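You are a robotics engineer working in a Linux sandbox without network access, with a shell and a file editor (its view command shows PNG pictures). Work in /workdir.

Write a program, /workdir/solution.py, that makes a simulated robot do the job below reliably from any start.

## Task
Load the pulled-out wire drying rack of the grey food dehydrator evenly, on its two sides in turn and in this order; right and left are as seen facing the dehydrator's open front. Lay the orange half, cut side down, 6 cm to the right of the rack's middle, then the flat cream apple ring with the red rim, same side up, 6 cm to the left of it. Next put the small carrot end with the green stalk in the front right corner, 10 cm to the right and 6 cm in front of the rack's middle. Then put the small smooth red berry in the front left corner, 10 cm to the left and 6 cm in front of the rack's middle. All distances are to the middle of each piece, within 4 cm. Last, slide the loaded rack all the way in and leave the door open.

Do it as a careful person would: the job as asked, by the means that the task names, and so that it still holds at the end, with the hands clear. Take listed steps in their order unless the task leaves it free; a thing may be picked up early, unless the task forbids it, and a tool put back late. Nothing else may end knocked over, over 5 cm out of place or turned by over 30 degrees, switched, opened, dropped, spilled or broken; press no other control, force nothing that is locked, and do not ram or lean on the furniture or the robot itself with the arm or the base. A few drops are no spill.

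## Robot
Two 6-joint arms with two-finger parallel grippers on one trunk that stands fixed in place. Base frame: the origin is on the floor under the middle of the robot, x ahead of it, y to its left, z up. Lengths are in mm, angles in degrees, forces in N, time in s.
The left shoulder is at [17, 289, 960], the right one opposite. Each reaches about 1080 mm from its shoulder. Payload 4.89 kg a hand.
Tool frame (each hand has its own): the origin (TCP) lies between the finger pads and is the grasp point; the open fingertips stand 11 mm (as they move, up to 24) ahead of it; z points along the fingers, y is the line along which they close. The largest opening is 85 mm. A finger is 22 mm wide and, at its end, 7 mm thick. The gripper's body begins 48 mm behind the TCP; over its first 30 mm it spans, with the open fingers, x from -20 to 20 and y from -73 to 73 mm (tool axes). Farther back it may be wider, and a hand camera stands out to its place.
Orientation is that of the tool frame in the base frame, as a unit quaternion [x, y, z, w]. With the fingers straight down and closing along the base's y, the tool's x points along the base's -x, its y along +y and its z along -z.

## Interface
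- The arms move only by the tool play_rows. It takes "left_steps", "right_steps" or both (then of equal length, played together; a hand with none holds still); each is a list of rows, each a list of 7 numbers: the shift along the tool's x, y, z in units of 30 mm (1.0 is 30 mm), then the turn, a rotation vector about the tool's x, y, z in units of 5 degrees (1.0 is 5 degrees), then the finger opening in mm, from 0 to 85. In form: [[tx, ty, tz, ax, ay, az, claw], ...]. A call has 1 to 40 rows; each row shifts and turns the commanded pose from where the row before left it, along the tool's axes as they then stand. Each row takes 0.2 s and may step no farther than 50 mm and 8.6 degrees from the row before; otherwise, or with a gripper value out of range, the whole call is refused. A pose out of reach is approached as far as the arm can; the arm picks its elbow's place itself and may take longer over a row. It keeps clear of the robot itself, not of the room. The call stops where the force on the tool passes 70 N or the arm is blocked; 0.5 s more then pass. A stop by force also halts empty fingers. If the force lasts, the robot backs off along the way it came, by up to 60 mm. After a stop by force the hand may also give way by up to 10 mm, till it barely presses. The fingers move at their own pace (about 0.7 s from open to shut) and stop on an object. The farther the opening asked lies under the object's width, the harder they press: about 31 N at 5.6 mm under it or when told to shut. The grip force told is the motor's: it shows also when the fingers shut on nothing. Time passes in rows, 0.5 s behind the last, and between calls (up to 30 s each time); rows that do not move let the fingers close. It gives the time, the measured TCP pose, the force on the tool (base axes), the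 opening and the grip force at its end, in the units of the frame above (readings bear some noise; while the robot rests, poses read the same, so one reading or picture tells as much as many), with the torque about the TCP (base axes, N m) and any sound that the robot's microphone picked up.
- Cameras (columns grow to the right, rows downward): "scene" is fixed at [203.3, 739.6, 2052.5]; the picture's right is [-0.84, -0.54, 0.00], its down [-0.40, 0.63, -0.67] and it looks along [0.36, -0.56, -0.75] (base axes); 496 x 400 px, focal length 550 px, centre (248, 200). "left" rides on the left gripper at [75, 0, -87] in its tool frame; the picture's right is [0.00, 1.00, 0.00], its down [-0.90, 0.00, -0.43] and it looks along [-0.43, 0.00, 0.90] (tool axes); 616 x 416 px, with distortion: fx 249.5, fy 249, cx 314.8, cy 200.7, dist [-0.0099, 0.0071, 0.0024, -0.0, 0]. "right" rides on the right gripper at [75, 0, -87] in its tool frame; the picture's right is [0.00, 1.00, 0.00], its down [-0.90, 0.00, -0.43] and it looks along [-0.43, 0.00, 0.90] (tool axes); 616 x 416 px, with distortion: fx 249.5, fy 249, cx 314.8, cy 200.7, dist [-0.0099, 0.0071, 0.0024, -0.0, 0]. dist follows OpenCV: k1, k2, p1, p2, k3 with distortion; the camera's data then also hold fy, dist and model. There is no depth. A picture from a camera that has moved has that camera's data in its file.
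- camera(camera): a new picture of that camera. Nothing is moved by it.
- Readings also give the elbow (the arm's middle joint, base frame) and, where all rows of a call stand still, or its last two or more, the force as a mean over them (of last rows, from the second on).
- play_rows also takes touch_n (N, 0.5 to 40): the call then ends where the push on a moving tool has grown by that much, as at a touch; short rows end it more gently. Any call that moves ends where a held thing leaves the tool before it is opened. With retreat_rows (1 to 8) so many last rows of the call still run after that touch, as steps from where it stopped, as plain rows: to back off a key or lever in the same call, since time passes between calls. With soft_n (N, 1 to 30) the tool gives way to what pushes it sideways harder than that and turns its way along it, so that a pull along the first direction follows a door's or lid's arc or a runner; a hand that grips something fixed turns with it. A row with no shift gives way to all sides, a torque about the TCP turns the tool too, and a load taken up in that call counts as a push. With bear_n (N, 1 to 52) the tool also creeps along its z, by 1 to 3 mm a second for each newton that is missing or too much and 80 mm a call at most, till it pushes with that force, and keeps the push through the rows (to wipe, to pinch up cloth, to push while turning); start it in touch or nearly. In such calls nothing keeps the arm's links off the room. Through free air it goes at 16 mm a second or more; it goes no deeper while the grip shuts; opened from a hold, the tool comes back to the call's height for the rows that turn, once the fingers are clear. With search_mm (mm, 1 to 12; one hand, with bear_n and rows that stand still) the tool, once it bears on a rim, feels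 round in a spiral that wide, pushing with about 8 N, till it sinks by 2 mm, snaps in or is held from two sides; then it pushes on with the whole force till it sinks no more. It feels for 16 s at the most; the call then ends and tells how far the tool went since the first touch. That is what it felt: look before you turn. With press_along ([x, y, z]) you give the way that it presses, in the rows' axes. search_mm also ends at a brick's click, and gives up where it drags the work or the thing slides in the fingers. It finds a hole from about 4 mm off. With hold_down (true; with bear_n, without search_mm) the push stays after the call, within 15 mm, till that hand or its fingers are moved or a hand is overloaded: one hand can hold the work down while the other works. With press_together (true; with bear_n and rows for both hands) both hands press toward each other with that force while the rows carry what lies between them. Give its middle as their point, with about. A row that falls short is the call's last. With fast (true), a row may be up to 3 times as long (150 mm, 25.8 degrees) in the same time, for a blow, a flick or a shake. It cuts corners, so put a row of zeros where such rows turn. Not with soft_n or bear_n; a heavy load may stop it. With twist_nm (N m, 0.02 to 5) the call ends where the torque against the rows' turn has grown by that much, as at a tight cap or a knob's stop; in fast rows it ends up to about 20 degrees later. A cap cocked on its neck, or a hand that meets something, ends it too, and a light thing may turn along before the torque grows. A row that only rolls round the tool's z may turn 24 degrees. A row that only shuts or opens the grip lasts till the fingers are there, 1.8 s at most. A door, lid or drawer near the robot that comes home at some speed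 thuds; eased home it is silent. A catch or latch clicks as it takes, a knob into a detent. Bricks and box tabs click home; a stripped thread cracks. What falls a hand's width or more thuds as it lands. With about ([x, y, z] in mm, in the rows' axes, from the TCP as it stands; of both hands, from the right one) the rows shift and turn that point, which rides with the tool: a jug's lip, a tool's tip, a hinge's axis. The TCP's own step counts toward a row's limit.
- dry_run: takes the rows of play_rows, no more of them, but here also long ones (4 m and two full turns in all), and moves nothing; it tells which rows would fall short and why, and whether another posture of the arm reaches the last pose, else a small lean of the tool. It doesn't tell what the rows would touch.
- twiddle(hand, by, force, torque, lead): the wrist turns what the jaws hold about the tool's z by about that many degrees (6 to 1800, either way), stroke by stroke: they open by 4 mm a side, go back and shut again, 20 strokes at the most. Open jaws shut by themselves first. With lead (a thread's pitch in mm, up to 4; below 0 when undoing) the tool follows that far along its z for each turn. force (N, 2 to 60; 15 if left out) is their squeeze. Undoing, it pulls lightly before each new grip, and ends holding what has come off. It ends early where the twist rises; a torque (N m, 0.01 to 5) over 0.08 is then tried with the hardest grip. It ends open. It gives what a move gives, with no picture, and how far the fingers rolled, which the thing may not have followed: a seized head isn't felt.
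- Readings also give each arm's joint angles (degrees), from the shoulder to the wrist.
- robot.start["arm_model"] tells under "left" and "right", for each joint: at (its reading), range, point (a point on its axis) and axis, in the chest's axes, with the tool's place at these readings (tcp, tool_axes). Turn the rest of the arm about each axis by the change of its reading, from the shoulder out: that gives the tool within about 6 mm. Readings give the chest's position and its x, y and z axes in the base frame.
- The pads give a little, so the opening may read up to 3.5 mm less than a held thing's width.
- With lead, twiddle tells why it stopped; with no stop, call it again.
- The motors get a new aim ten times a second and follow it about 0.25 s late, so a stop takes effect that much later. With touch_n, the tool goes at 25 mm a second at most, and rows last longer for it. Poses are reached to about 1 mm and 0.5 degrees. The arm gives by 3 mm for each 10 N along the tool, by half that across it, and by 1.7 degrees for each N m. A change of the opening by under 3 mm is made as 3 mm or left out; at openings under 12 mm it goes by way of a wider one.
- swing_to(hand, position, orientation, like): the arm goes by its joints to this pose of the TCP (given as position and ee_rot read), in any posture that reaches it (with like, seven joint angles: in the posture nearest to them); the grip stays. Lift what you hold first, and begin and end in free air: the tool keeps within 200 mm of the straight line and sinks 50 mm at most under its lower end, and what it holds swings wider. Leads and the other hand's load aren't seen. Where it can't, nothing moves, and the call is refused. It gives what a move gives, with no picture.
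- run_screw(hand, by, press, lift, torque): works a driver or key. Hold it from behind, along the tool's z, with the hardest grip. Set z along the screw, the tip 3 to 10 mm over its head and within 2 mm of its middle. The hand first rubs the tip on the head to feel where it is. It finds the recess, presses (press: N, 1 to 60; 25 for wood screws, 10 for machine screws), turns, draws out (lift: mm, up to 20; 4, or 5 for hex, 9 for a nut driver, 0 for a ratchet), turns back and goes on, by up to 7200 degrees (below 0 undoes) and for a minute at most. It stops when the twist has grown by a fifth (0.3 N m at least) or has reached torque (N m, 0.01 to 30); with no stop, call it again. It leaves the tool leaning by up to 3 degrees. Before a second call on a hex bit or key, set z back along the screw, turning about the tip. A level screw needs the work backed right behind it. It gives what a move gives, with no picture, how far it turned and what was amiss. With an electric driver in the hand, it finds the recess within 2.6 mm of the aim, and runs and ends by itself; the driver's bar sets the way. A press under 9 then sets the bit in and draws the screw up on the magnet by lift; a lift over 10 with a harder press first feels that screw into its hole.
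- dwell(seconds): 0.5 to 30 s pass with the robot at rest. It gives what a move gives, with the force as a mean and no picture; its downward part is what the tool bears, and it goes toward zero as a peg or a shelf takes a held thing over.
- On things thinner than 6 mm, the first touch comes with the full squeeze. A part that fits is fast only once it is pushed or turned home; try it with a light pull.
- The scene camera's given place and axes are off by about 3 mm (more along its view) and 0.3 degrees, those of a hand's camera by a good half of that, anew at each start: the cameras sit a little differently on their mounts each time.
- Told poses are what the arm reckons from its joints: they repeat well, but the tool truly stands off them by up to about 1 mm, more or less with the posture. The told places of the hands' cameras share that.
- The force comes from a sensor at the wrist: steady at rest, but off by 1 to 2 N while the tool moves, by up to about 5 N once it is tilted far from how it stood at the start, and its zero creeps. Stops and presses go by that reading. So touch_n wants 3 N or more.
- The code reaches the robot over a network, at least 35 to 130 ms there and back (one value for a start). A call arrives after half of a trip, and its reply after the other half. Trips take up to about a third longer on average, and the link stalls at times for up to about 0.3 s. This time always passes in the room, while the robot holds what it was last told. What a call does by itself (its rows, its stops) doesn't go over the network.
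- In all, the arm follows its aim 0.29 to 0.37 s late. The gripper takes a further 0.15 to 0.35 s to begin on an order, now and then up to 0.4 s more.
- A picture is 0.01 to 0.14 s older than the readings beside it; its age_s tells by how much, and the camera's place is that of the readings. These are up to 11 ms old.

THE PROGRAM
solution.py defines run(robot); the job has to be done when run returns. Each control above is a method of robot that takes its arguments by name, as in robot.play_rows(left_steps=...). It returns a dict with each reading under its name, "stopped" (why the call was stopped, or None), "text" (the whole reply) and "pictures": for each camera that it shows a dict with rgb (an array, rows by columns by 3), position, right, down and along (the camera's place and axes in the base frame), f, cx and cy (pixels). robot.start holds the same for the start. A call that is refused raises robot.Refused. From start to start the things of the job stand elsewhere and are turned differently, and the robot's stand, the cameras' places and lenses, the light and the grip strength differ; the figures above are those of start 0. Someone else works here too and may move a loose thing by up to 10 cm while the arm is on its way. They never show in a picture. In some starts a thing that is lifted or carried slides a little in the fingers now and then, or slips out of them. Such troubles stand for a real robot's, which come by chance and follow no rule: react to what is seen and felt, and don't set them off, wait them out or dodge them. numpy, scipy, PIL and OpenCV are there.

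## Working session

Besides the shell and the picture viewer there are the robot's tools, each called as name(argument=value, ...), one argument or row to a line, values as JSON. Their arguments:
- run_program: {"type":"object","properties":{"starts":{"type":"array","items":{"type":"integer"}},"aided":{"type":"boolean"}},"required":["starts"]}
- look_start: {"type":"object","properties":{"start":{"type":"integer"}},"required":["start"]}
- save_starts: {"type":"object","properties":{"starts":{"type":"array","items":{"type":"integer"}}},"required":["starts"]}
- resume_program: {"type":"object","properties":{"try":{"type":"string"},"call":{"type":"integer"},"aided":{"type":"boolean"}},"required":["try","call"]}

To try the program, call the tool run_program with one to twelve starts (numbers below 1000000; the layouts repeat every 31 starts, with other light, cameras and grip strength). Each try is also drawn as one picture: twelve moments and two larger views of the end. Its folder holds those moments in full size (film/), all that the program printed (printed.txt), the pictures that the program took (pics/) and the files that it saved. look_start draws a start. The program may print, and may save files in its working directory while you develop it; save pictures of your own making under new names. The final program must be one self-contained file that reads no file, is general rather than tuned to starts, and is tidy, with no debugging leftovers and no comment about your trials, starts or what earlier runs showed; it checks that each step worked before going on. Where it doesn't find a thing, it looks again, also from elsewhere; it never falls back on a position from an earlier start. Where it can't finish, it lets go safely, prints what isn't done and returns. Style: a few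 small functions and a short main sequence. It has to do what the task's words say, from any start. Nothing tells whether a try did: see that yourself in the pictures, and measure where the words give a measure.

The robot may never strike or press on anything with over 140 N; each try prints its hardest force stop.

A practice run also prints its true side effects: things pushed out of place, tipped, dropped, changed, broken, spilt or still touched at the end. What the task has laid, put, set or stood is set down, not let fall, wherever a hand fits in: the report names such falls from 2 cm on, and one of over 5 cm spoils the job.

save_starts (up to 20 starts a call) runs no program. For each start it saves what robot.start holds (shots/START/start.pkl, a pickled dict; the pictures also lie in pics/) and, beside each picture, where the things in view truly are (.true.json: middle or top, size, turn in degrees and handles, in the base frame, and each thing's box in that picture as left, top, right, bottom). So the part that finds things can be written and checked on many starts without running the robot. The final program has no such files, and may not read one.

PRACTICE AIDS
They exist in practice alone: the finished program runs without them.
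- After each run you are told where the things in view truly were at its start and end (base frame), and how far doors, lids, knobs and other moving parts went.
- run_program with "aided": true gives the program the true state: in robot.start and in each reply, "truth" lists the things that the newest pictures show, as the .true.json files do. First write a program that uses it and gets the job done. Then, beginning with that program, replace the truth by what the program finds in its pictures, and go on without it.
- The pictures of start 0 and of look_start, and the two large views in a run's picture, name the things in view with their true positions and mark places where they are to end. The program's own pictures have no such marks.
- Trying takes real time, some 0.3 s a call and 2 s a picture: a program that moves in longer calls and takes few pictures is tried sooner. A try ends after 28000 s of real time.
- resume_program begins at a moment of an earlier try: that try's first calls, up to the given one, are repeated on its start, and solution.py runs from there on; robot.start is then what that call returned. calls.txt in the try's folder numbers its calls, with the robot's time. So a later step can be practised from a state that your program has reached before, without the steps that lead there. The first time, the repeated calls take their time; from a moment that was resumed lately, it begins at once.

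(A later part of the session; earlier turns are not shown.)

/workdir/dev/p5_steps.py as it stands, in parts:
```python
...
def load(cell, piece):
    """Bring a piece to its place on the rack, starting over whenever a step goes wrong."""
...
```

```bash
cd /workdir; for s in 1 5 9 21; do echo == $s; grep -E "sque|Trying|Not done|take/|/put|put/|/take" runs/009_start$s/printed.txt | grep -v picture | cut -c1-170 | awk '/squeez|Trying|Not done/' ; done
```

```text
== 1
  27.4 cpu   1 set_ take/squeez r [ 137.  -262.9  933.5   29.8   -0.2   24.7] F [1.6, -0.8, -0.8] grip 73.0 73.3 0.1 
  28.9 cpu   1 set_ take/squeez r [ 137.  -262.9  933.6   29.8   -0.2   24.7] F [1.7, -0.8, -0.9] grip 70.0 70.3 0.4 
  30.3 cpu   1 set_ take/squeez r [ 137.1 -262.9  934.1   29.9   -0.1   24.7] F [1.6, -0.5, 0.5] grip 67.0 68.0 2.7 
  33.0 cpu   1 set_ take/squeez r [ 136.9 -262.8  934.2   29.9   -0.1   24.6] F [1.2, 0.5, -0.2] grip 66.0 67.2 4.1 
  35.6 cpu   1 set_ take/squeez r [ 137.5 -263.3  934.3   29.8   -0.1   24.6] F [2.0, 0.3, -0.2] grip 65.0 66.8 4.3 
  38.3 cpu   1 set_ take/squeez r [ 137.2 -263.3  934.5   29.8    0.    24.6] F [2.2, 0.0, 1.2] grip 64.0 65.9 7.9 
Trying again: the right hand was stopped: stopped in row 9 (right hand): the held thing left the tool; the commanded pose is now the measured one
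  63.6 cpu   2 set_ take/squeez r [ 125.8 -267.8  934.    20.    -0.1   24.8] F [1.9, -0.6, -1.7] grip 73.0 73.5 0.0 
  65.1 cpu   2 set_ take/squeez r [ 125.8 -267.8  934.    20.    -0.1   24.8] F [1.9, -0.8, -1.4] grip 70.0 70.8 0.0 
  66.5 cpu   2 set_ take/squeez r [ 125.8 -267.9  934.2   20.    -0.1   24.8] F [2.5, -0.8, -0.9] grip 67.0 68.0 0.9 
  68.2 cpu   2 set_ take/squeez r [ 125.3 -267.   934.7   20.    -0.1   24.8] F [1.4, -0.3, -0.9] grip 64.0 65.9 5.6 
Trying again: the right arm did not get there: stopped in row 17 (right hand): the held thing left the tool; the commanded pose is now the measured one
  98.1 cpu   4 set_ take/squeez r [ -56.8 -101.9 1046.3  -30.    -0.2   25.2] F [0.1, -0.6, -2.0] grip 73.0 72.9 0.0 
  99.5 cpu   4 set_ take/squeez r [ -56.8 -101.9 1046.3  -30.    -0.2   25.2] F [0.0, -1.1, -1.7] grip 70.0 69.9 0.0 
 101.0 cpu   4 set_ take/squeez r [ -56.8 -101.8 1046.5  -30.    -0.2   25.2] F [0.4, -0.4, -1.5] grip 67.0 67.6 1.9 
 103.6 cpu   4 set_ take/squeez r [ -56.9 -101.8 1046.6  -30.    -0.2   25.2] F [0.4, -0.3, -1.0] grip 66.0 67.6 2.7 
 106.3 cpu   4 set_ take/squeez r [ -56.9 -101.4 1046.3  -30.    -0.    25.2] F [0.7, -0.3, -0.3] grip 65.0 66.8 5.1 
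 145.1 cpu   5 set_ take/squeez l [-95.7 364.  934.3 -60.   -0.5   9.9] F [0.7, 0.3, 0.0] grip 67.6 67.2 0.0 
 146.6 cpu   5 set_ take/squeez l [-95.7 364.1 934.8 -60.   -0.5   9.9] F [0.6, 0.5, 1.5] grip 64.6 65.5 3.4 
 149.1 cpu   5 set_ take/squeez l [-95.8 364.2 934.6 -60.   -0.3  10. ] F [1.4, 1.2, 2.4] grip 63.599999999999994 65.5 2.9 
 151.7 cpu   5 set_ take/squeez l [-94.9 363.4 934.7 -60.   -0.3  10. ] F [0.8, 0.7, 2.3] grip 62.599999999999994 65.1 3.8 
 198.5 cpu   7 set_ take/squeez r [ -19.7 -354.6  941.1  -30.1   -0.    10.5] F [0.7, -0.1, -0.8] grip 29.0 29.2 0.0 
 200.0 cpu   7 set_ take/squeez r [ -19.7 -354.6  941.1  -30.1   -0.    10.5] F [0.7, -0.1, -0.6] grip 26.0 27.5 3.2 
 202.4 cpu   7 set_ take/squeez r [ -19.7 -354.6  941.2  -30.1   -0.    10.5] F [0.4, -0.2, -0.9] grip 25.0 27.5 5.7 
 243.5 cpu   8 set_ take/squeez l [ 37.6 581.5 943.8  -0.1  -0.1  25. ] F [-0.2, 0.3, 1.0] grip 30.0 30.4 0.0 
 244.9 cpu   8 set_ take/squeez l [ 37.6 581.5 943.9  -0.1  -0.1  25. ] F [0.0, 0.3, 0.9] grip 27.0 27.5 0.1 
 246.8 cpu   8 set_ take/squeez l [ 37.6 581.5 944.   -0.1  -0.1  25. ] F [-0.2, 0.5, 1.1] grip 24.0 26.5 6.1 
== 5
  31.1 cpu   1 set_ take/squeez r [ 210.8 -262.2  932.    10.     0.    40. ] F [0.5, -0.9, 3.3] grip 73.0 73.6 0.7 
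  33.1 cpu   1 set_ take/squeez r [ 210.4 -262.   933.2   10.     0.    40.1] F [0.1, -1.0, 6.3] grip 70.0 68.8 0.7 
  35.1 cpu   1 set_ take/squeez r [ 210.2 -261.8  933.5   10.1   -0.    40.2] F [1.5, -0.7, 2.0] grip 67.0 67.6 1.5 stopped in row 4 (right hand): the held thing left the
  38.3 cpu   1 set_ take/squeez r [ 209.9 -261.6  933.6   10.1   -0.    40. ] F [1.0, -1.1, 1.1] grip 66.0 67.2 2.8 stopped in row 8 (right hand): the held thing left the
  41.0 cpu   1 set_ take/squeez r [ 210.  -261.6  933.7   10.1   -0.    40. ] F [1.5, -0.7, 1.5] grip 65.0 66.4 4.0 
  43.8 cpu   1 set_ take/squeez r [ 209.8 -261.6  933.8   10.    -0.1   40.1] F [0.7, -0.6, 1.6] grip 64.0 66.0 5.6 
  90.1 cpu   3 set_ take/squeez l [166.6 381.  933.2 -10.1  -0.1  15. ] F [0.4, -1.2, 0.5] grip 67.6 67.2 0.0 
  91.7 cpu   3 set_ take/squeez l [166.6 381.1 933.4 -10.2  -0.   15. ] F [0.7, -0.9, 0.7] grip 64.6 65.6 2.7 
  94.4 cpu   3 set_ take/squeez l [166.6 380.9 932.6 -10.2   0.1  15. ] F [0.9, -0.6, 0.8] grip 63.599999999999994 73.6 0.0 stopped in row 8 (left hand): the held thing l
  95.9 cpu   3 set_ take/squeez l [166.5 380.9 934.  -10.2   0.1  15.1] F [0.6, -0.3, 3.4] grip 60.599999999999994 63.6 10.4 
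 144.8 cpu   5 set_ take/squeez r [ -42.2 -344.4  940.2  -29.9    0.2    5.3] F [0.3, 0.1, -0.5] grip 29.0 29.2 0.1 
 147.0 cpu   5 set_ take/squeez r [ -42.2 -344.4  940.2  -29.9    0.2    5.3] F [0.4, -0.1, -0.6] grip 26.0 27.6 3.7 
 149.6 cpu   5 set_ take/squeez r [ -42.2 -344.4  940.2  -29.9    0.2    5.3] F [0.3, 0.0, -0.2] grip 25.0 27.6 8.1 
 192.3 cpu   6 set_ take/squeez l [-124.2  500.   939.9   29.5   -0.1   -0.1] F [0.5, -0.6, -0.1] grip 30.0 30.4 0.1 
 194.2 cpu   6 set_ take/squeez l [-124.2  499.9  940.2   29.5   -0.1   -0.1] F [0.7, -0.5, -0.5] grip 27.0 26.8 0.0 stopped in row 4 (left hand): the held thing left the
 195.8 cpu   6 set_ take/squeez l [-124.2  499.9  940.3   29.5   -0.1   -0.1] F [0.6, -0.7, -0.2] grip 24.0 25.2 3.3 
 198.3 cpu   6 set_ take/squeez l [-124.2  499.9  940.4   29.5   -0.1   -0.1] F [0.6, -0.6, 0.0] grip 23.0 24.8 5.3 
== 9
  33.5 cpu   1 set_ take/squeez r [ -38.3 -169.6  933.9   69.9    0.2   34.9] F [-0.1, -0.2, 0.2] grip 73.0 73.3 0.1 
  35.0 cpu   1 set_ take/squeez r [ -38.3 -169.6  933.9   69.9    0.2   34.9] F [0.0, -0.1, 0.4] grip 70.0 70.6 0.0 
  36.6 cpu   1 set_ take/squeez r [ -38.2 -169.8  934.3   69.7    0.1   34.9] F [0.7, -0.9, 1.6] grip 67.0 67.9 2.7 
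  39.1 cpu   1 set_ take/squeez r [ -38.  -170.   934.3   69.9    0.    34.9] F [0.7, -1.2, 1.7] grip 66.0 67.1 4.6 
  41.6 cpu   1 set_ take/squeez r [ -38.4 -170.3  934.4   69.9    0.    34.9] F [-0.2, -0.4, 3.0] grip 65.0 66.7 5.9 
  88.0 cpu   3 set_ take/squeez l [-24.9 371.5 933.5 -10.4   0.1  10.2] F [1.5, 0.5, -0.1] grip 67.6 67.5 0.6 
  90.0 cpu   3 set_ take/squeez l [-24.8 371.6 934.1 -10.4   0.1  10.2] F [1.4, 0.3, 1.3] grip 64.6 65.9 4.3 
 138.9 cpu   5 set_ take/squeez r [   4.3 -302.6  940.5  -30.2   -0.     5.2] F [0.3, 0.4, -0.2] grip 29.0 29.2 0.0 
 141.2 cpu   5 set_ take/squeez r [   4.3 -302.6  940.6  -30.2   -0.     5.2] F [0.1, 0.3, 0.4] grip 26.0 27.7 5.1 
 185.9 cpu   6 set_ take/squeez l [-103.7  329.   943.  -100.1   -0.1   14.8] F [0.9, 1.7, 0.4] grip 30.0 30.4 0.0 
 187.8 cpu   6 set_ take/squeez l [-103.7  329.1  942.4 -100.1   -0.1   14.8] F [0.6, 1.3, -0.1] grip 27.0 27.7 0.2 stopped in row 4 (left hand): the held thing left the 
 189.3 cpu   6 set_ take/squeez l [-103.6  329.2  942.6 -100.1   -0.1   14.8] F [0.4, 1.5, 0.0] grip 24.0 27.7 0.9 stopped in row 4 (left hand): the held thing left the t
 190.9 cpu   6 set_ take/squeez l [-103.6  329.2  942.7 -100.1   -0.1   14.8] F [0.7, 1.5, 0.3] grip 21.0 23.0 4.1 
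== 21
  27.4 cpu   1 set_ take/squeez r [-104.3 -332.3  933.5   30.4   -0.1   25.3] F [1.2, -0.2, 0.3] grip 73.0 73.3 0.0 
  28.9 cpu   1 set_ take/squeez r [-104.4 -332.3  933.6   30.4   -0.1   25.3] F [0.6, -0.6, 0.5] grip 70.0 70.4 0.0 
  30.5 cpu   1 set_ take/squeez r [-104.6 -332.4  934.3   30.3    0.    25.3] F [0.5, -0.5, 2.9] grip 67.0 68.0 2.7 
  33.2 cpu   1 set_ take/squeez r [-103.8 -331.8  934.4   30.4   -0.    25.3] F [1.2, -0.5, 1.8] grip 66.0 67.1 4.0 
  36.7 cpu   1 set_ take/squeez r [-104.7 -332.5  934.6   30.4   -0.1   25.1] F [1.2, 0.0, 1.0] grip 65.0 65.5 0.3 stopped in row 8 (right hand): the held thing left the 
  39.2 cpu   1 set_ take/squeez r [-104.7 -332.7  935.5   30.4   -0.1   25.1] F [1.2, -0.6, 3.4] grip 62.0 63.2 5.0 
Trying again: the right hand was stopped: stopped in row 12 (right hand): the held thing left the tool; the commanded pose is now the measured one
  65.7 cpu   2 set_ take/squeez r [-127.3 -347.   933.2   30.     0.2   24.8] F [0.7, 0.0, 0.2] grip 73.0 73.3 0.1 
  67.3 cpu   2 set_ take/squeez r [-127.3 -347.3  933.7   30.1    0.2   24.8] F [0.1, -0.8, 2.3] grip 70.0 70.4 0.9 
  68.9 cpu   2 set_ take/squeez r [-126.6 -347.1  934.5   30.1    0.3   24.8] F [-0.4, -1.6, 3.1] grip 67.0 68.0 1.9 
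  71.8 cpu   2 set_ take/squeez r [-126.7 -347.5  934.7   30.    -0.    24.8] F [0.5, -1.3, 2.5] grip 66.0 66.1 1.5 
  74.6 cpu   2 set_ take/squeez r [-126.9 -347.8  934.5   30.1    0.    24.9] F [0.1, -1.9, 4.9] grip 65.0 66.1 2.6 
  77.8 cpu   2 set_ take/squeez r [-126.9 -347.8  934.9   30.1   -0.3   24.9] F [1.5, -0.6, 1.2] grip 64.0 64.4 0.7 stopped in row 8 (right hand): the held thing left the
  79.5 cpu   2 set_ take/squeez r [-127.3 -347.8  935.5   30.1   -0.3   24.9] F [0.6, 0.3, 1.3] grip 61.0 62.5 7.6 
 123.0 cpu   4 set_ take/squeez r [-74.1 382.7 933.8 209.8   0.2  20. ] F [-0.1, 0.0, 0.2] grip 67.6 68.0 0.2 
 124.9 cpu   4 set_ take/squeez r [-73.6 382.6 932.9 209.8   0.1  19.9] F [1.2, 0.2, -0.8] grip 64.6 74.9 0.1 stopped in row 4 (right hand): the held thing left the tool;
 127.4 cpu   4 set_ take/squeez r [-73.5 383.1 934.8 209.7   0.1  19.9] F [-0.6, -0.1, 3.3] grip 61.599999999999994 64.1 7.4 
 175.4 cpu   6 set_ take/squeez r [ -19.8 -295.   941.4  -20.2    0.    10.2] F [0.8, -0.3, -1.4] grip 29.0 29.2 0.2 
 177.7 cpu   6 set_ take/squeez r [ -19.8 -295.   941.4  -20.2    0.    10.2] F [1.0, -0.6, -1.0] grip 26.0 27.5 5.3 
 220.8 cpu   7 set_ take/squeez l [-17.9 462.  942.6  20.4   0.   30. ] F [-0.1, 0.7, -0.5] grip 30.0 30.4 0.0 
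 222.8 cpu   7 set_ take/squeez l [-17.4 462.2 943.   20.4   0.   30. ] F [0.1, 0.5, -0.2] grip 27.0 27.5 0.1 stopped in row 4 (left hand): the held thing left the tool; 
 224.3 cpu   7 set_ take/squeez l [-17.3 462.2 943.3  20.3   0.1  30. ] F [-0.1, 0.7, -0.2] grip 24.0 24.5 2.9 
 227.0 cpu   7 set_ take/squeez l [-17.4 462.3 943.4  20.4   0.   30. ] F [0.2, 0.4, -0.5] grip 23.0 32.8 0.0 stopped in row 8 (left hand): the held thing left the tool; 
 228.8 cpu   7 set_ take/squeez l [-17.4 462.3 943.4  20.3   0.1  30. ] F [0.1, 0.6, -0.1] grip 20.0 22.9 11.5 
Not done: the berry was not found
```

```bash
cd /workdir; grep -vE "true (orange|carrot)" runs/009_start21/printed.txt | cut -c1-190 | sed -n 25,150p
```

```text
  33.2 cpu   1 set_ take/squeez r [-103.8 -331.8  934.4   30.4   -0.    25.3] F [1.2, -0.5, 1.8] grip 66.0 67.1 4.0 
  36.7 cpu   1 set_ take/squeez r [-104.7 -332.5  934.6   30.4   -0.1   25.1] F [1.2, 0.0, 1.0] grip 65.0 65.5 0.3 stopped in row 8 (right hand): the held thing left the tool; the commanded 
  39.2 cpu   1 set_ take/squeez r [-104.7 -332.7  935.5   30.4   -0.1   25.1] F [1.2, -0.6, 3.4] grip 62.0 63.2 5.0 
  42.3 cpu   1 play take/move r [-136.5 -350.7 1028.1   29.8   -0.    25.2] F [0.4, -0.7, 0.0] grip 62.0 61.6 0.0 stopped in row 12 (right hand): the held thing left the tool; the commanded 
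Trying again: the right hand was stopped: stopped in row 12 (right hand): the held thing left the tool; the commanded pose is now the measured one
  44.2 cpu   1 set_ load/withdr r [-136.8 -350.7 1028.1   29.8   -0.    25.2] F [0.5, -0.8, 0.0] grip 81.6 81.5 0.1 
  45.5 cpu   1 play load/withdr r [-136.8 -350.3 1041.9   29.8   -0.1   25.1] F [1.7, -0.3, -0.1] grip 81.6 81.5 0.0 
  47.9 cpu   1 play aim_came/travel r [-110.2 -270.5 1274.7   -0.1    0.1   10.1] F [0.3, -1.4, -0.2] grip 81.6 81.5 0.1 
       picture 6 right look/search/load/run
          true apple ring [-79.2 380.4 917. ] tilt 0 foot 914.0
          true berry [ -6.4 466.  927. ] tilt 8 foot 911.0
  50.1 cpu   2 set_ load/take r [-110.  -270.6 1274.7    0.     0.2   10.1] F [0.2, -1.4, -0.3] grip 85.0 85.1 0.0 
  52.5 cpu   2 play take/travel r [-160.9 -366.4 1030.4   29.9    0.    24.7] F [1.1, -0.1, 0.9] grip 85.0 85.1 0.1 
       picture 7 right look/take/load/run
          true apple ring [-79.2 380.4 917. ] tilt 0 foot 914.0
          true berry [ -6.4 466.  927. ] tilt 8 foot 911.0
  55.8 cpu   2 play take/move r [-139.3 -353.7  978.9   29.9   -0.1   25.1] F [0.9, -0.6, 0.9] grip 85.0 85.1 0.0 
       picture 8 right look/take/load/run
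          true apple ring [-79.2 380.4 917. ] tilt 0 foot 914.0
          true berry [ -6.4 466.  927. ] tilt 8 foot 911.0
  58.2 cpu   2 play take/move r [-128.3 -347.   948.    29.9   -0.1   25.1] F [1.4, 0.3, 1.4] grip 85.0 85.1 0.1 
  60.0 cpu   2 play take/move r [-126.9 -347.4  934.2   29.9   -0.1   25.1] F [0.4, -0.3, 1.3] grip 85.0 85.1 0.1 
  62.6 cpu   2 play load/take r [-127.4 -346.9  928.4   30.1   -0.3   25.2] F [-0.5, -1.2, 1.9] grip 85.0 85.1 0.0 stopped in row 10 (right hand): TOUCH
  63.7 cpu   2 play take/move r [-127.3 -347.   933.2   30.     0.2   24.8] F [0.4, 0.0, 0.2] grip 85.0 85.1 0.0 
  65.7 cpu   2 set_ take/squeez r [-127.3 -347.   933.2   30.     0.2   24.8] F [0.7, 0.0, 0.2] grip 73.0 73.3 0.1 
  67.3 cpu   2 set_ take/squeez r [-127.3 -347.3  933.7   30.1    0.2   24.8] F [0.1, -0.8, 2.3] grip 70.0 70.4 0.9 
  68.9 cpu   2 set_ take/squeez r [-126.6 -347.1  934.5   30.1    0.3   24.8] F [-0.4, -1.6, 3.1] grip 67.0 68.0 1.9 
  71.8 cpu   2 set_ take/squeez r [-126.7 -347.5  934.7   30.    -0.    24.8] F [0.5, -1.3, 2.5] grip 66.0 66.1 1.5 
  74.6 cpu   2 set_ take/squeez r [-126.9 -347.8  934.5   30.1    0.    24.9] F [0.1, -1.9, 4.9] grip 65.0 66.1 2.6 
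  77.8 cpu   2 set_ take/squeez r [-126.9 -347.8  934.9   30.1   -0.3   24.9] F [1.5, -0.6, 1.2] grip 64.0 64.4 0.7 stopped in row 8 (right hand): the held thing left the tool; the commanded
  79.5 cpu   2 set_ take/squeez r [-127.3 -347.8  935.5   30.1   -0.3   24.9] F [0.6, 0.3, 1.3] grip 61.0 62.5 7.6 
  82.7 cpu   2 play take/move r [-159.9 -365.6 1028.8   30.1    0.2   24.8] F [0.7, 0.3, -1.3] grip 61.0 62.5 6.6 
       picture 9 right look/take/load/run
          true apple ring [-79.2 380.4 917. ] tilt 0 foot 914.0
          true berry [ -6.4 466.  927. ] tilt 8 foot 911.0
  86.2 cpu   2 play put/travel r [ -49.1  -81.4 1141.7   29.8   -0.1   24.8] F [-0.1, -0.5, -1.1] grip 61.0 62.5 6.9 
       picture 10 right look/put/load/run
          true apple ring [-79.2 380.4 917. ] tilt 0 foot 914.0
          true berry [ -6.4 466.  927. ] tilt 8 foot 911.0
  90.7 cpu   2 play load/put r [ -18.2  -64.1 1058.6   29.8   -0.1   24.8] F [0.7, 0.2, -0.7] grip 61.0 62.5 7.2 
  93.5 cpu   2 play load/put r [ -17.5  -63.9 1047.3   30.4   -0.1   24.9] F [1.1, -1.5, 1.2] grip 61.0 62.5 6.6 stopped in row 11 (right hand): TOUCH
  95.6 cpu   2 set_ load/put r [ -17.5  -63.8 1047.3   30.4   -0.1   24.9] F [1.2, -1.0, 0.9] grip 85.0 84.8 0.0 
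  98.4 cpu   2 play put/move r [ -50.9  -82.  1141.3   29.9   -0.1   24.9] F [1.0, -0.5, 0.0] grip 85.0 84.8 0.0 
       picture 11 right look/put/load/run
          true apple ring [-79.2 380.4 917. ] tilt 0 foot 914.0
          true berry [ -6.4 466.  927. ] tilt 8 foot 911.0
 100.8 cpu   3 set_ load/take r [ -51.   -82.  1141.3   29.9   -0.1   24.9] F [1.0, -0.6, 0.1] grip 85.0 84.8 0.0 
 109.1 cpu   4 play take/travel r [ -46.2  398.7 1033.9  210.1   -0.2   20.2] F [-0.8, -0.5, -0.8] grip 85.0 84.8 0.1 
       picture 12 right look/take/load/run
          true apple ring [-79.2 380.4 917. ] tilt 0 foot 914.0
          true berry [ -6.4 466.  927. ] tilt 8 foot 911.0
 112.4 cpu   4 play take/move r [-63.7 388.8 980.7 209.6  -0.   19.8] F [1.4, -0.8, -0.8] grip 85.0 84.8 0.0 
       picture 13 right look/take/load/run
          true apple ring [-79.2 380.4 917. ] tilt 0 foot 914.0
          true berry [ -6.4 466.  927. ] tilt 8 foot 911.0
 114.8 cpu   4 play take/move r [-74.2 384.  948.8 210.1  -0.1  20.3] F [1.0, 0.4, -0.8] grip 85.0 84.8 0.2 
 116.6 cpu   4 play take/move r [-74.2 382.8 935.8 210.1   0.   19.7] F [-0.1, -0.1, -0.4] grip 85.0 84.8 0.2 
 119.9 cpu   4 play load/take r [-74.  384.  928.  210.1   0.1  20. ] F [0.5, -0.9, 2.6] grip 85.0 85.1 0.9 stopped in row 12 (right hand): TOUCH
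 121.1 cpu   4 play take/move r [-73.9 382.8 932.8 210.1   0.3  20.1] F [0.4, 0.4, -1.8] grip 85.0 84.8 0.0 
 123.0 cpu   4 set_ take/squeez r [-74.1 382.7 933.8 209.8   0.2  20. ] F [-0.1, 0.0, 0.2] grip 67.6 68.0 0.2 
 124.9 cpu   4 set_ take/squeez r [-73.6 382.6 932.9 209.8   0.1  19.9] F [1.2, 0.2, -0.8] grip 64.6 74.9 0.1 stopped in row 4 (right hand): the held thing left the tool; the commanded pose 
 127.4 cpu   4 set_ take/squeez r [-73.5 383.1 934.8 209.7   0.1  19.9] F [-0.6, -0.1, 3.3] grip 61.599999999999994 64.1 7.4 
 130.3 cpu   4 play take/move r [ -47.5  398.2 1030.8  210.1   -0.2   20.4] F [0.8, 0.2, -1.6] grip 61.599999999999994 63.5 7.2 
       picture 14 right look/take/load/run
          true apple ring [ -53.   395.3 1013. ] tilt 1 foot 1009.0
          true berry [ -6.4 466.  927. ] tilt 8 foot 911.0
 143.6 cpu   5 play put/travel r [ -48.5   72.3 1145.4  -20.2    0.1   20.7] F [0.9, -0.6, 0.3] grip 61.599999999999994 63.5 8.0 
       picture 15 right look/put/load/run
          true apple ring [ -43.8   70.7 1127. ] tilt 1 foot 1124.0
          true berry [ -6.4 466.  927. ] tilt 8 foot 911.0
 147.9 cpu   5 play load/put r [ -17.4   62.4 1060.6  -19.7    0.    20.7] F [1.8, -0.6, 0.7] grip 61.599999999999994 63.5 8.1 
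 151.0 cpu   5 play load/put r [ -17.7   62.4 1047.2  -20.1    0.1   20.3] F [1.2, -0.6, 1.8] grip 61.599999999999994 63.5 8.1 stopped in row 12 (right hand): TOUCH
 152.9 cpu   5 set_ load/put r [ -17.7   62.4 1047.2  -20.     0.1   20.1] F [1.3, -0.3, 1.3] grip 85.0 85.1 0.1 
 155.7 cpu   5 play put/move r [ -46.7   73.3 1144.1  -20.1    0.1   20.3] F [1.3, -0.1, -0.3] grip 85.0 85.1 0.0 
       picture 16 right look/put/load/run
          true apple ring [ -12.7   60.8 1029. ] tilt 0 foot 1026.0
          true berry [ -6.4 466.  927. ] tilt 8 foot 911.0
 158.4 cpu   5 set_ load/take r [ -46.6   73.  1144.8  -20.    -0.1   20.4] F [0.9, -0.9, -0.7] grip 56.0 56.3 0.0 
 162.7 cpu   6 play take/travel r [ -34.8 -288.9 1044.   -20.1    0.1    9.7] F [1.3, 0.2, 0.1] grip 56.0 56.3 0.1 
       picture 17 right look/take/load/run
          true apple ring [ -12.7   60.8 1029. ] tilt 0 foot 1026.0
          true berry [ -6.4 466.  927. ] tilt 8 foot 911.0
 165.9 cpu   6 play take/move r [ -25.4 -292.2  989.9  -20.    -0.3   10.1] F [0.7, -0.5, 0.8] grip 56.0 56.3 0.0 
       picture 18 right look/take/load/run
          true apple ring [ -12.7   60.8 1029. ] tilt 0 foot 1026.0
          true berry [ -6.4 466.  927. ] tilt 8 foot 911.0
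 168.4 cpu   6 play take/move r [ -19.1 -293.9  954.9  -20.1    0.2    9.8] F [0.5, 0.0, -0.5] grip 56.0 56.3 0.1 
 170.1 cpu   6 play take/move r [ -19.1 -294.   941.2  -20.1    0.2    9.8] F [1.1, 0.2, -0.2] grip 56.0 56.3 0.2 
 172.3 cpu   6 play load/take r [ -19.3 -293.8  935.8  -19.7    0.    10.2] F [1.3, -0.9, 1.9] grip 56.0 56.3 0.1 stopped in row 8 (right hand): TOUCH
 173.5 cpu   6 play take/move r [ -19.8 -295.   941.5  -20.2    0.    10.2] F [0.8, -0.5, -1.3] grip 56.0 56.3 0.0 
 175.4 cpu   6 set_ take/squeez r [ -19.8 -295.   941.4  -20.2    0.    10.2] F [0.8, -0.3, -1.4] grip 29.0 29.2 0.2 
 177.7 cpu   6 set_ take/squeez r [ -19.8 -295.   941.4  -20.2    0.    10.2] F [1.0, -0.6, -1.0] grip 26.0 27.5 5.3 
 180.8 cpu   6 play take/move r [ -33.7 -288.  1044.2  -19.7   -0.3    9.8] F [1.2, -0.7, 0.1] grip 26.0 27.5 5.5 
       picture 19 right look/take/load/run
          true apple ring [ -12.7   60.8 1029. ] tilt 0 foot 1026.0
          true berry [ -6.4 466.  927. ] tilt 8 foot 911.0
 183.5 cpu   6 play put/travel r [ -77.6 -107.2 1155.8   19.7   -0.2   10. ] F [0.6, -0.5, -0.3] grip 26.0 27.5 5.8 
       picture 20 right look/put/load/run
          true apple ring [ -12.7   60.8 1029. ] tilt 0 foot 1026.0
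          true berry [ -6.4 466.  927. ] tilt 8 foot 911.0
 187.9 cpu   6 play load/put r [ -64.1 -101.3 1067.4   20.     0.2    9.8] F [0.6, -0.8, 0.1] grip 26.0 27.5 5.7 
 191.0 cpu   6 play load/put r [ -63.7 -101.  1053.4   20.     0.1    9.9] F [1.4, -0.1, 1.1] grip 26.0 27.5 5.9 stopped in row 13 (right hand): TOUCH
 193.1 cpu   6 set_ load/put r [ -63.8 -101.1 1053.4   20.     0.2    9.8] F [1.4, 0.1, 0.3] grip 56.0 56.0 0.1 
 195.9 cpu   6 play put/move r [ -78.8 -106.2 1155.8   20.     0.1   10. ] F [1.9, -0.5, 0.3] grip 56.0 56.0 0.1 
       picture 21 right look/put/load/run
          true apple ring [ -12.7   60.8 1029. ] tilt 0 foot 1026.0
          true berry [ -6.4 466.  927. ] tilt 8 foot 911.0
 199.8 cpu   7 play use_arm/travel r [-114.5 -484.4 1280.9  -42.2    0.2    0. ] F [1.5, -0.3, 0.7] grip 56.0 56.0 0.0 
 202.3 cpu   7 set_ load/take l [-744.2  682.7 1279.4   49.4   -0.     0.2] F [-0.1, 0.5, -0.4] grip 56.0 56.3 0.1 
 207.5 cpu   7 play take/travel l [ -60.2  446.3 1033.8   20.1    0.3   30. ] F [0.5, 0.2, 0.1] grip 56.0 56.3 0.1 
       picture 22 left look/take/load/run
          true apple ring [ -12.7   60.8 1029. ] tilt 0 foot 1026.0
          true berry [ -6.4 466.  927. ] tilt 8 foot 911.0
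 210.7 cpu   7 play take/move l [-33.8 455.9 987.2  20.1  -0.3  30. ] F [-0.6, 0.5, 0.2] grip 56.0 56.3 0.0 
       picture 23 left look/take/load/run
          true apple ring [ -12.7   60.8 1029. ] tilt 0 foot 1026.0
          true berry [ -6.4 466.  927. ] tilt 8 foot 911.0
 213.1 cpu   7 play take/move l [-17.  462.2 956.9  20.1  -0.3  30. ] F [-0.4, 0.2, 0.0] grip 56.0 56.3 0.2 
 214.9 cpu   7 play take/move l [-17.5 462.2 943.   19.8   0.1  30.1] F [0.3, 0.3, -0.2] grip 56.0 56.3 0.1 
 217.7 cpu   7 play load/take l [-17.7 462.1 936.7  19.8   0.1  30. ] F [0.3, 0.2, 0.5] grip 56.0 56.3 0.0 stopped in row 11 (left hand): TOUCH
 218.8 cpu   7 play take/move l [-17.9 462.  942.6  20.4   0.   30. ] F [0.0, 0.5, -0.4] grip 56.0 56.3 0.0 
 220.8 cpu   7 set_ take/squeez l [-17.9 462.  942.6  20.4   0.   30. ] F [-0.1, 0.7, -0.5] grip 30.0 30.4 0.0 
 222.8 cpu   7 set_ take/squeez l [-17.4 462.2 943.   20.4   0.   30. ] F [0.1, 0.5, -0.2] grip 27.0 27.5 0.1 stopped in row 4 (left hand): the held thing left the tool; the commanded pose i
 224.3 cpu   7 set_ take/squeez l [-17.3 462.2 943.3  20.3   0.1  30. ] F [-0.1, 0.7, -0.2] grip 24.0 24.5 2.9 
 227.0 cpu   7 set_ take/squeez l [-17.4 462.3 943.4  20.4   0.   30. ] F [0.2, 0.4, -0.5] grip 23.0 32.8 0.0 stopped in row 8 (left hand): the held thing left the tool; the commanded pose i
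 228.8 cpu   7 set_ take/squeez l [-17.4 462.3 943.4  20.3   0.1  30. ] F [0.1, 0.6, -0.1] grip 20.0 22.9 11.5 
```

```bash
cd /workdir; python3 - <<'E'
import pickle,glob
for s in (9,1):
  for f in sorted(glob.glob(f'runs/009_start{s}/p0*.pkl'))[-9:-3]:
    d=pickle.load(open(f,'rb'))
    print(f,d['tag'],[t for t in d['truth'] if 'straw' in t['name']])
E
grep -n "" runs/009_start9/calls.txt | sed -n 76,96p | cut -c1-220; grep -n "" runs/009_start5/calls.txt | sed -n 80,98p | cut -c1-220
```

```text
runs/009_start9/p018.pkl look/put/load/run [{'name': 'frozen strawberry', 'centre': [745.0, 333.0, 927.0], 'size': [28.0, 30.0, 28.0], 'yaw': 24.0, 'tilt': 8, 'foot_top_z': [911.0, 944.0]}]
runs/009_start9/p019.pkl look/take/load/run [{'name': 'frozen strawberry', 'centre': [745.0, 333.0, 927.0], 'size': [28.0, 30.0, 28.0], 'yaw': 24.0, 'tilt': 8, 'foot_top_z': [911.0, 944.0]}]
runs/009_start9/p020.pkl look/take/load/run [{'name': 'frozen strawberry', 'centre': [745.0, 333.0, 927.0], 'size': [28.0, 30.0, 28.0], 'yaw': 24.0, 'tilt': 8, 'foot_top_z': [911.0, 944.0]}]
runs/009_start9/p021.pkl look/take/load/run [{'name': 'frozen strawberry', 'centre': [749.0, 356.0, 1028.0], 'size': [28.0, 30.0, 28.0], 'yaw': 24.0, 'tilt': 8, 'foot_top_z': [1012.0, 1045.0]}]
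runs/009_start9/p022.pkl look/put/load/run [{'name': 'frozen strawberry', 'centre': [769.0, 118.0, 1141.0], 'size': [28.0, 30.0, 28.0], 'yaw': 104.0, 'tilt': 8, 'foot_top_z': [1125.0, 1158.0]}]
runs/009_start9/p023.pkl look/put/load/run [{'name': 'frozen strawberry', 'centre': [790.0, 111.0, 1039.0], 'size': [28.0, 30.0, 28.0], 'yaw': 104.0, 'tilt': 8, 'foot_top_z': [1023.0, 1056.0]}]
runs/009_start1/p025.pkl look/put/load/run [{'name': 'frozen strawberry', 'centre': [797.0, 542.0, 927.0], 'size': [28.0, 30.0, 28.0], 'yaw': 86.0, 'tilt': 8, 'foot_top_z': [911.0, 944.0]}]
runs/009_start1/p026.pkl look/take/load/run [{'name': 'frozen strawberry', 'centre': [797.0, 542.0, 927.0], 'size': [28.0, 30.0, 28.0], 'yaw': 86.0, 'tilt': 8, 'foot_top_z': [911.0, 944.0]}]
runs/009_start1/p027.pkl look/take/load/run [{'name': 'frozen strawberry', 'centre': [797.0, 542.0, 927.0], 'size': [28.0, 30.0, 28.0], 'yaw': 86.0, 'tilt': 8, 'foot_top_z': [911.0, 944.0]}]
runs/009_start1/p028.pkl look/take/load/run [{'name': 'frozen strawberry', 'centre': [758.0, 541.0, 1023.0], 'size': [28.0, 30.0, 28.0], 'yaw': 86.0, 'tilt': 7, 'foot_top_z': [1007.0, 1039.0]}]
runs/009_start1/p029.pkl look/put/load/run [{'name': 'frozen strawberry', 'centre': [651.0, 68.0, 1134.0], 'size': [28.0, 30.0, 28.0], 'yaw': 75.0, 'tilt': 7, 'foot_top_z': [1118.0, 1150.0]}]
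runs/009_start1/p030.pkl look/put/load/run [{'name': 'frozen strawberry', 'centre': [689.0, 61.0, 1039.0], 'size': [28.0, 30.0, 28.0], 'yaw': 76.0, 'tilt': 8, 'foot_top_z': [1023.0, 1056.0]}]
76:76 172.4 s camera
77:77 175.6 s play_rows
78:78 175.7 s camera
79:79 178.0 s play_rows
80:80 179.8 s play_rows
81:81 182.6 s play_rows
82:82 183.8 s play_rows
83:83 185.9 s play_rows
84:84 187.8 s play_rows
85:85 189.3 s play_rows
86:86 190.9 s play_rows
87:87 194.0 s play_rows
88:88 194.1 s camera
89:89 200.8 s play_rows
90:90 200.9 s camera
91:91 205.3 s play_rows
92:92 208.3 s play_rows
93:93 210.7 s play_rows
94:94 213.4 s play_rows
95:95 213.5 s camera
96:96 215.9 s play_rows
80:80 178.7 s camera
81:81 181.9 s play_rows
82:82 182.1 s camera
83:83 184.4 s play_rows
84:84 186.2 s play_rows
85:85 189.0 s play_rows
86:86 190.2 s play_rows
87:87 192.3 s play_rows
88:88 194.2 s play_rows
89:89 195.8 s play_rows
90:90 198.3 s play_rows
91:91 201.5 s play_rows
92:92 201.6 s camera
93:93 208.2 s play_rows
94:94 208.3 s camera
95:95 212.7 s play_rows
96:96 215.9 s play_rows
97:97 217.8 s play_rows
98:98 220.6 s play_rows
```

```bash
cd /workdir/dev; python3 - <<'E'
import pickle,glob,cv2,numpy as np
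ims=[]
for s in (1,5,9,21):
  fs=sorted(glob.glob(f'/workdir/runs/009_start{s}/p0*.pkl'))
  sel=[]
  for f in fs:
    d=pickle.load(open(f,'rb'))
    if d['load'] is not None and abs(d['load'][3]-14.5)<.1: sel.append(f)
  i=fs.index(sel[0])
  for f in fs[i-1:i+3]:
    d=pickle.load(open(f,'rb')); im=d['pic']['rgb'][::-1,::-1,::-1][60:300,180:420]
    im=cv2.resize(im,None,fx=1.7,fy=1.7,interpolation=cv2.INTER_CUBIC); cv2.putText(im,f[-20:],(3,14),0,.5,(0,255,255),1); ims.append(im)
cv2.imwrite('../tmp/a.png',np.vstack([np.hstack(ims[i:i+4]) for i in range(0,16,4)]))
E
```

```text
(no output)
```

View /workdir/tmp/a.png

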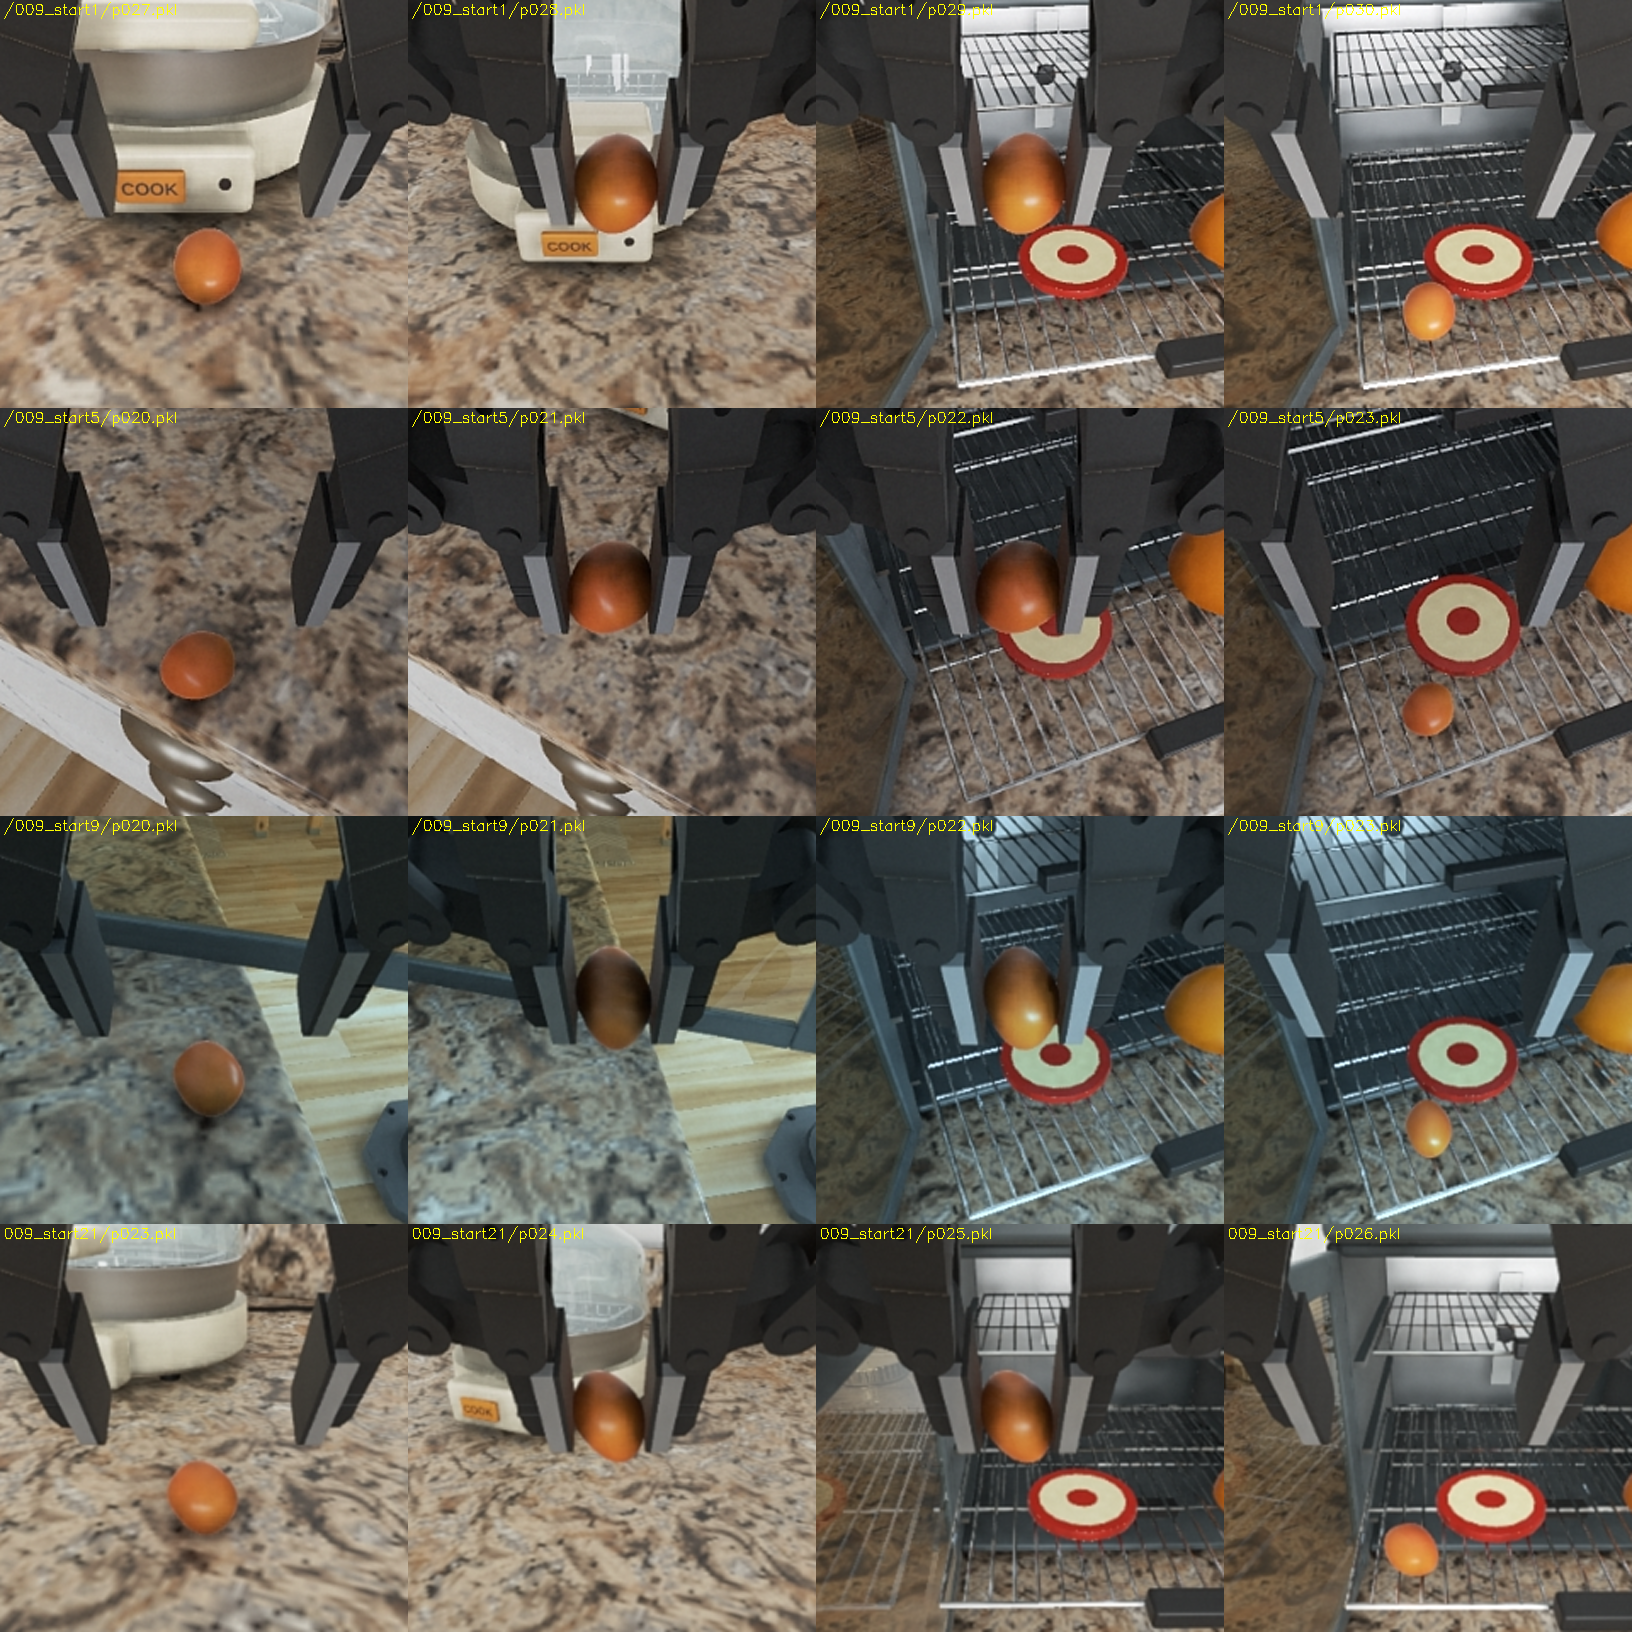

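```bash
cd /workdir; cat > solution.py <<'E'
import pickle,numpy as np
def run(robot):
    st=robot.start
    side=min(('left','right'),key=lambda s:st[s+'_position'][2])
    pics=[]
    def g(x,n=1):
        r=robot.play_rows(**{side+'_steps':[[0]*6+[float(x)]]*n})
        print('  ask',x,n,'read',r[side+'_opening'],r[side+'_gripper_force'],r['t'],(r['stopped'] or '')[:60]); return r
    def d():
        r=robot.dwell(seconds=1.5); print('  dwell read',r[side+'_opening'],r[side+'_gripper_force'],r['t'],(r['stopped'] or '')[:60])
    def pic(tag):
        pics.append((tag,robot.camera(camera=side)['pictures'][side])); pickle.dump(pics,open('pics.pkl','wb'))
    g(40,3); pic(0)
    for x in (27.5,27,26.5,26,25.5,25):
        print('==',x); g(x+3.2); d(); g(x); d(); g(40,3); pic(x)
E
cat > dev/dent.py <<'E'
import pickle,sys,numpy as np,cv2
ims=[]
for tag,p in pickle.load(open(sys.argv[1],'rb')):
    im=p['rgb'][::-1,::-1][110:260,230:380].astype(np.float32)
    big=cv2.resize(im,None,fx=4,fy=4,interpolation=cv2.INTER_CUBIC)
    m=((big[...,0]-big[...,2])/(big.sum(-1)+20)>float(sys.argv[2])).astype(np.uint8)
    m=cv2.morphologyEx(m,cv2.MORPH_OPEN,np.ones((9,9),np.uint8))
    c=max(cv2.findContours(m,0,1)[0],key=cv2.contourArea); c=cv2.convexHull(c); x,y,w,h=cv2.boundingRect(c)
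    print(tag,'w',w/4,'h',h/4,'cx',(x+w/2)/4,'area',cv2.contourArea(c)/16)
    b=big.clip(0,255).astype(np.uint8)[...,::-1].copy(); cv2.drawContours(b,[c],-1,(0,255,0),1); ims.append(cv2.resize(b,None,fx=.45,fy=.45,interpolation=cv2.INTER_AREA))
cv2.imwrite('/workdir/tmp/a.png',np.hstack(ims))
E
```

```text
(no output)
```

resume_program(
  try="009_start9",
  call=82,
)

```text
start 9: the program ran to its end; ended at 240 s after 38 calls; force stops 0; side effects: berry broken; picture: runs/010_start9/film.png
truly, at the start (base frame, mm): orange half middle [815.0, -152.0, 932.0], turned -172.0 degrees; dehydrator middle rack top [850.0, 10.0, 1026.0], turned -90.0 degrees; apple ring middle [828.0, 381.0, 917.0], turned -176.0 degrees; carrot end middle [856.0, -294.0, 924.0], turned 63.0 degrees; frozen strawberry middle [745.0, 333.0, 927.0], turned 24.0 degrees; dehydrator middle tray middle [868.0, 10.0, 1024.0], slid to 170.0 (shut 0.0, open 170.0); dehydrator dial middle [892.0, -100.0, 1196.0], turned to 0.0 degrees (shut 0.0, open 180.0)
truly, at the end (base frame, mm): orange half middle [838.0, -50.0, 1044.0], turned 148.0 degrees; dehydrator middle rack top [850.0, 10.0, 1026.0], turned -90.0 degrees; apple ring middle [839.0, 70.0, 1029.0], turned 164.0 degrees; carrot end middle [790.0, -89.0, 1036.0], turned 114.0 degrees; frozen strawberry middle [745.0, 333.0, 927.0], turned 24.0 degrees; dehydrator middle tray middle [868.0, 10.0, 1024.0], slid to 170.0 (shut 0.0, open 170.0); dehydrator door middle [752.0, 233.0, 1041.0], turned to 115.0 degrees (shut 0.0, open 115.0); gadget cabinet top drawer middle [923.0, 530.0, 785.0], slid to 0.0 (shut 0.0, open 400.0); gadget cabinet upper middle drawer middle [914.0, 530.0, 615.0], slid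 to 0.0 (shut 0.0, open 400.0); wide-mouth jar middle [1178.0, 310.0, 975.0], turned -90.0 degrees; dehydrator bottom tray middle [1038.0, 10.0, 954.0], slid to 0.0 (shut 0.0, open 170.0); lid middle [1178.0, 310.0, 1033.0], turned -90.0 degrees
truly, parts that move: dehydrator middle tray slides from 0 (shut) to 170 (open) mm: 170 at the start, 170 to 170 on the way, 170 at the end; dehydrator dial turns from 0 (shut) to 180 (open) degrees: 0 at the start, 0 to 0 on the way, 0 at the end; dehydrator door turns from 0 (shut) to 115 (open) degrees: 115 at the start, 115 to 115 on the way, 115 at the end; dehydrator top tray slides from 0 (shut) to 170 (open) mm: 0 at the start, 0 to 0 on the way, 0 at the end; pot cabinet drawer slides from 0 (shut) to 384 (open) mm: 0 at the start, 0 to 0 on the way, 0 at the end; dehydrator bottom tray slides from 0 (shut) to 170 (open) mm: 0 at the start, 0 to 0 on the way, 0 at the end; gadget cabinet top drawer slides from 0 (shut) to 400 (open) mm: 0 at the start, 0 to 0 on the way, 0 at the end; egg cooker lid turns from 0 (shut) to 100 (open) degrees: -0 at the start, -0 to -0 on the way, -0 at the end
  ask 40 3 read 40.6 0.0 185.7 
== 27.5
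  ask 30.7 1 read 30.4 0.1 187.2 
  dwell read 30.4 0.0 189.2 
  ask 27.5 1 read 28.5 1.9 190.8 
  dwell read 28.5 1.6 192.9 
  ask 40 3 read 39.8 0.1 194.7 
== 27
  ask 30.2 1 read 29.6 0.1 196.1 
  dwell read 29.6 0.0 198.2 
  ask 27 1 read 28.1 3.1 199.8 
  dwell read 28.1 2.9 201.9 
  ask 40 3 read 40.6 0.1 203.6 
== 26.5
  ask 29.7 1 read 29.6 0.0 205.1 
  dwell read 29.6 0.1 207.2 
  ask 26.5 1 read 28.1 3.4 208.7 
  dwell read 28.1 3.0 210.8 
  ask 40 3 read 40.6 0.1 212.6 
== 26
  ask 29.2 1 read 29.2 0.1 214.0 
  dwell read 29.2 0.0 216.1 
  ask 26 1 read 28.9 0.0 217.8 
  dwell read 25.7 0.0 219.9 
  ask 40 3 read 39.8 0.1 221.7 
== 25.5
  ask 28.7 1 read 28.9 0.0 223.1 
  dwell read 28.9 0.0 225.2 
  ask 25.5 1 read 25.7 0.1 226.8 
  dwell read 25.7 0.1 228.9 
  ask 40 3 read 39.8 0.0 230.6 
== 25
  ask 28.2 1 read 27.7 0.1 232.1 
  dwell read 27.7 0.1 234.2 
  ask 25 1 read 25.4 0.9 235.8 
  dwell read 25.4 0.6 237.9 
  ask 40 3 read 40.2 0.1 239.6
```

```bash
cd /workdir/dev; python3 dent.py ../runs/010_start9/pics.pkl 0.1; cat ../runs/010_start9/calls.txt | tail -5; ls ../runs/010_start9
```

```text
0 w 55.0 h 61.75 cx 72.5 area 2388.8125
27.5 w 54.75 h 69.25 cx 71.125 area 2522.90625
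27 w 54.5 h 61.25 cx 70.75 area 2372.96875
26.5 w 54.5 h 68.75 cx 71.0 area 2524.8125
26 w 47.75 h 69.5 cx 70.625 area 2203.75
25.5 w 47.75 h 69.5 cx 70.625 area 2208.09375
25 w 47.75 h 61.0 cx 70.875 area 2080.28125
116 234.2 s dwell
117 235.8 s play_rows
118 237.9 s dwell
119 239.6 s play_rows
120 239.7 s camera
calls.txt
film
film.png
pics
pics.pkl
printed.txt
solution.py
```

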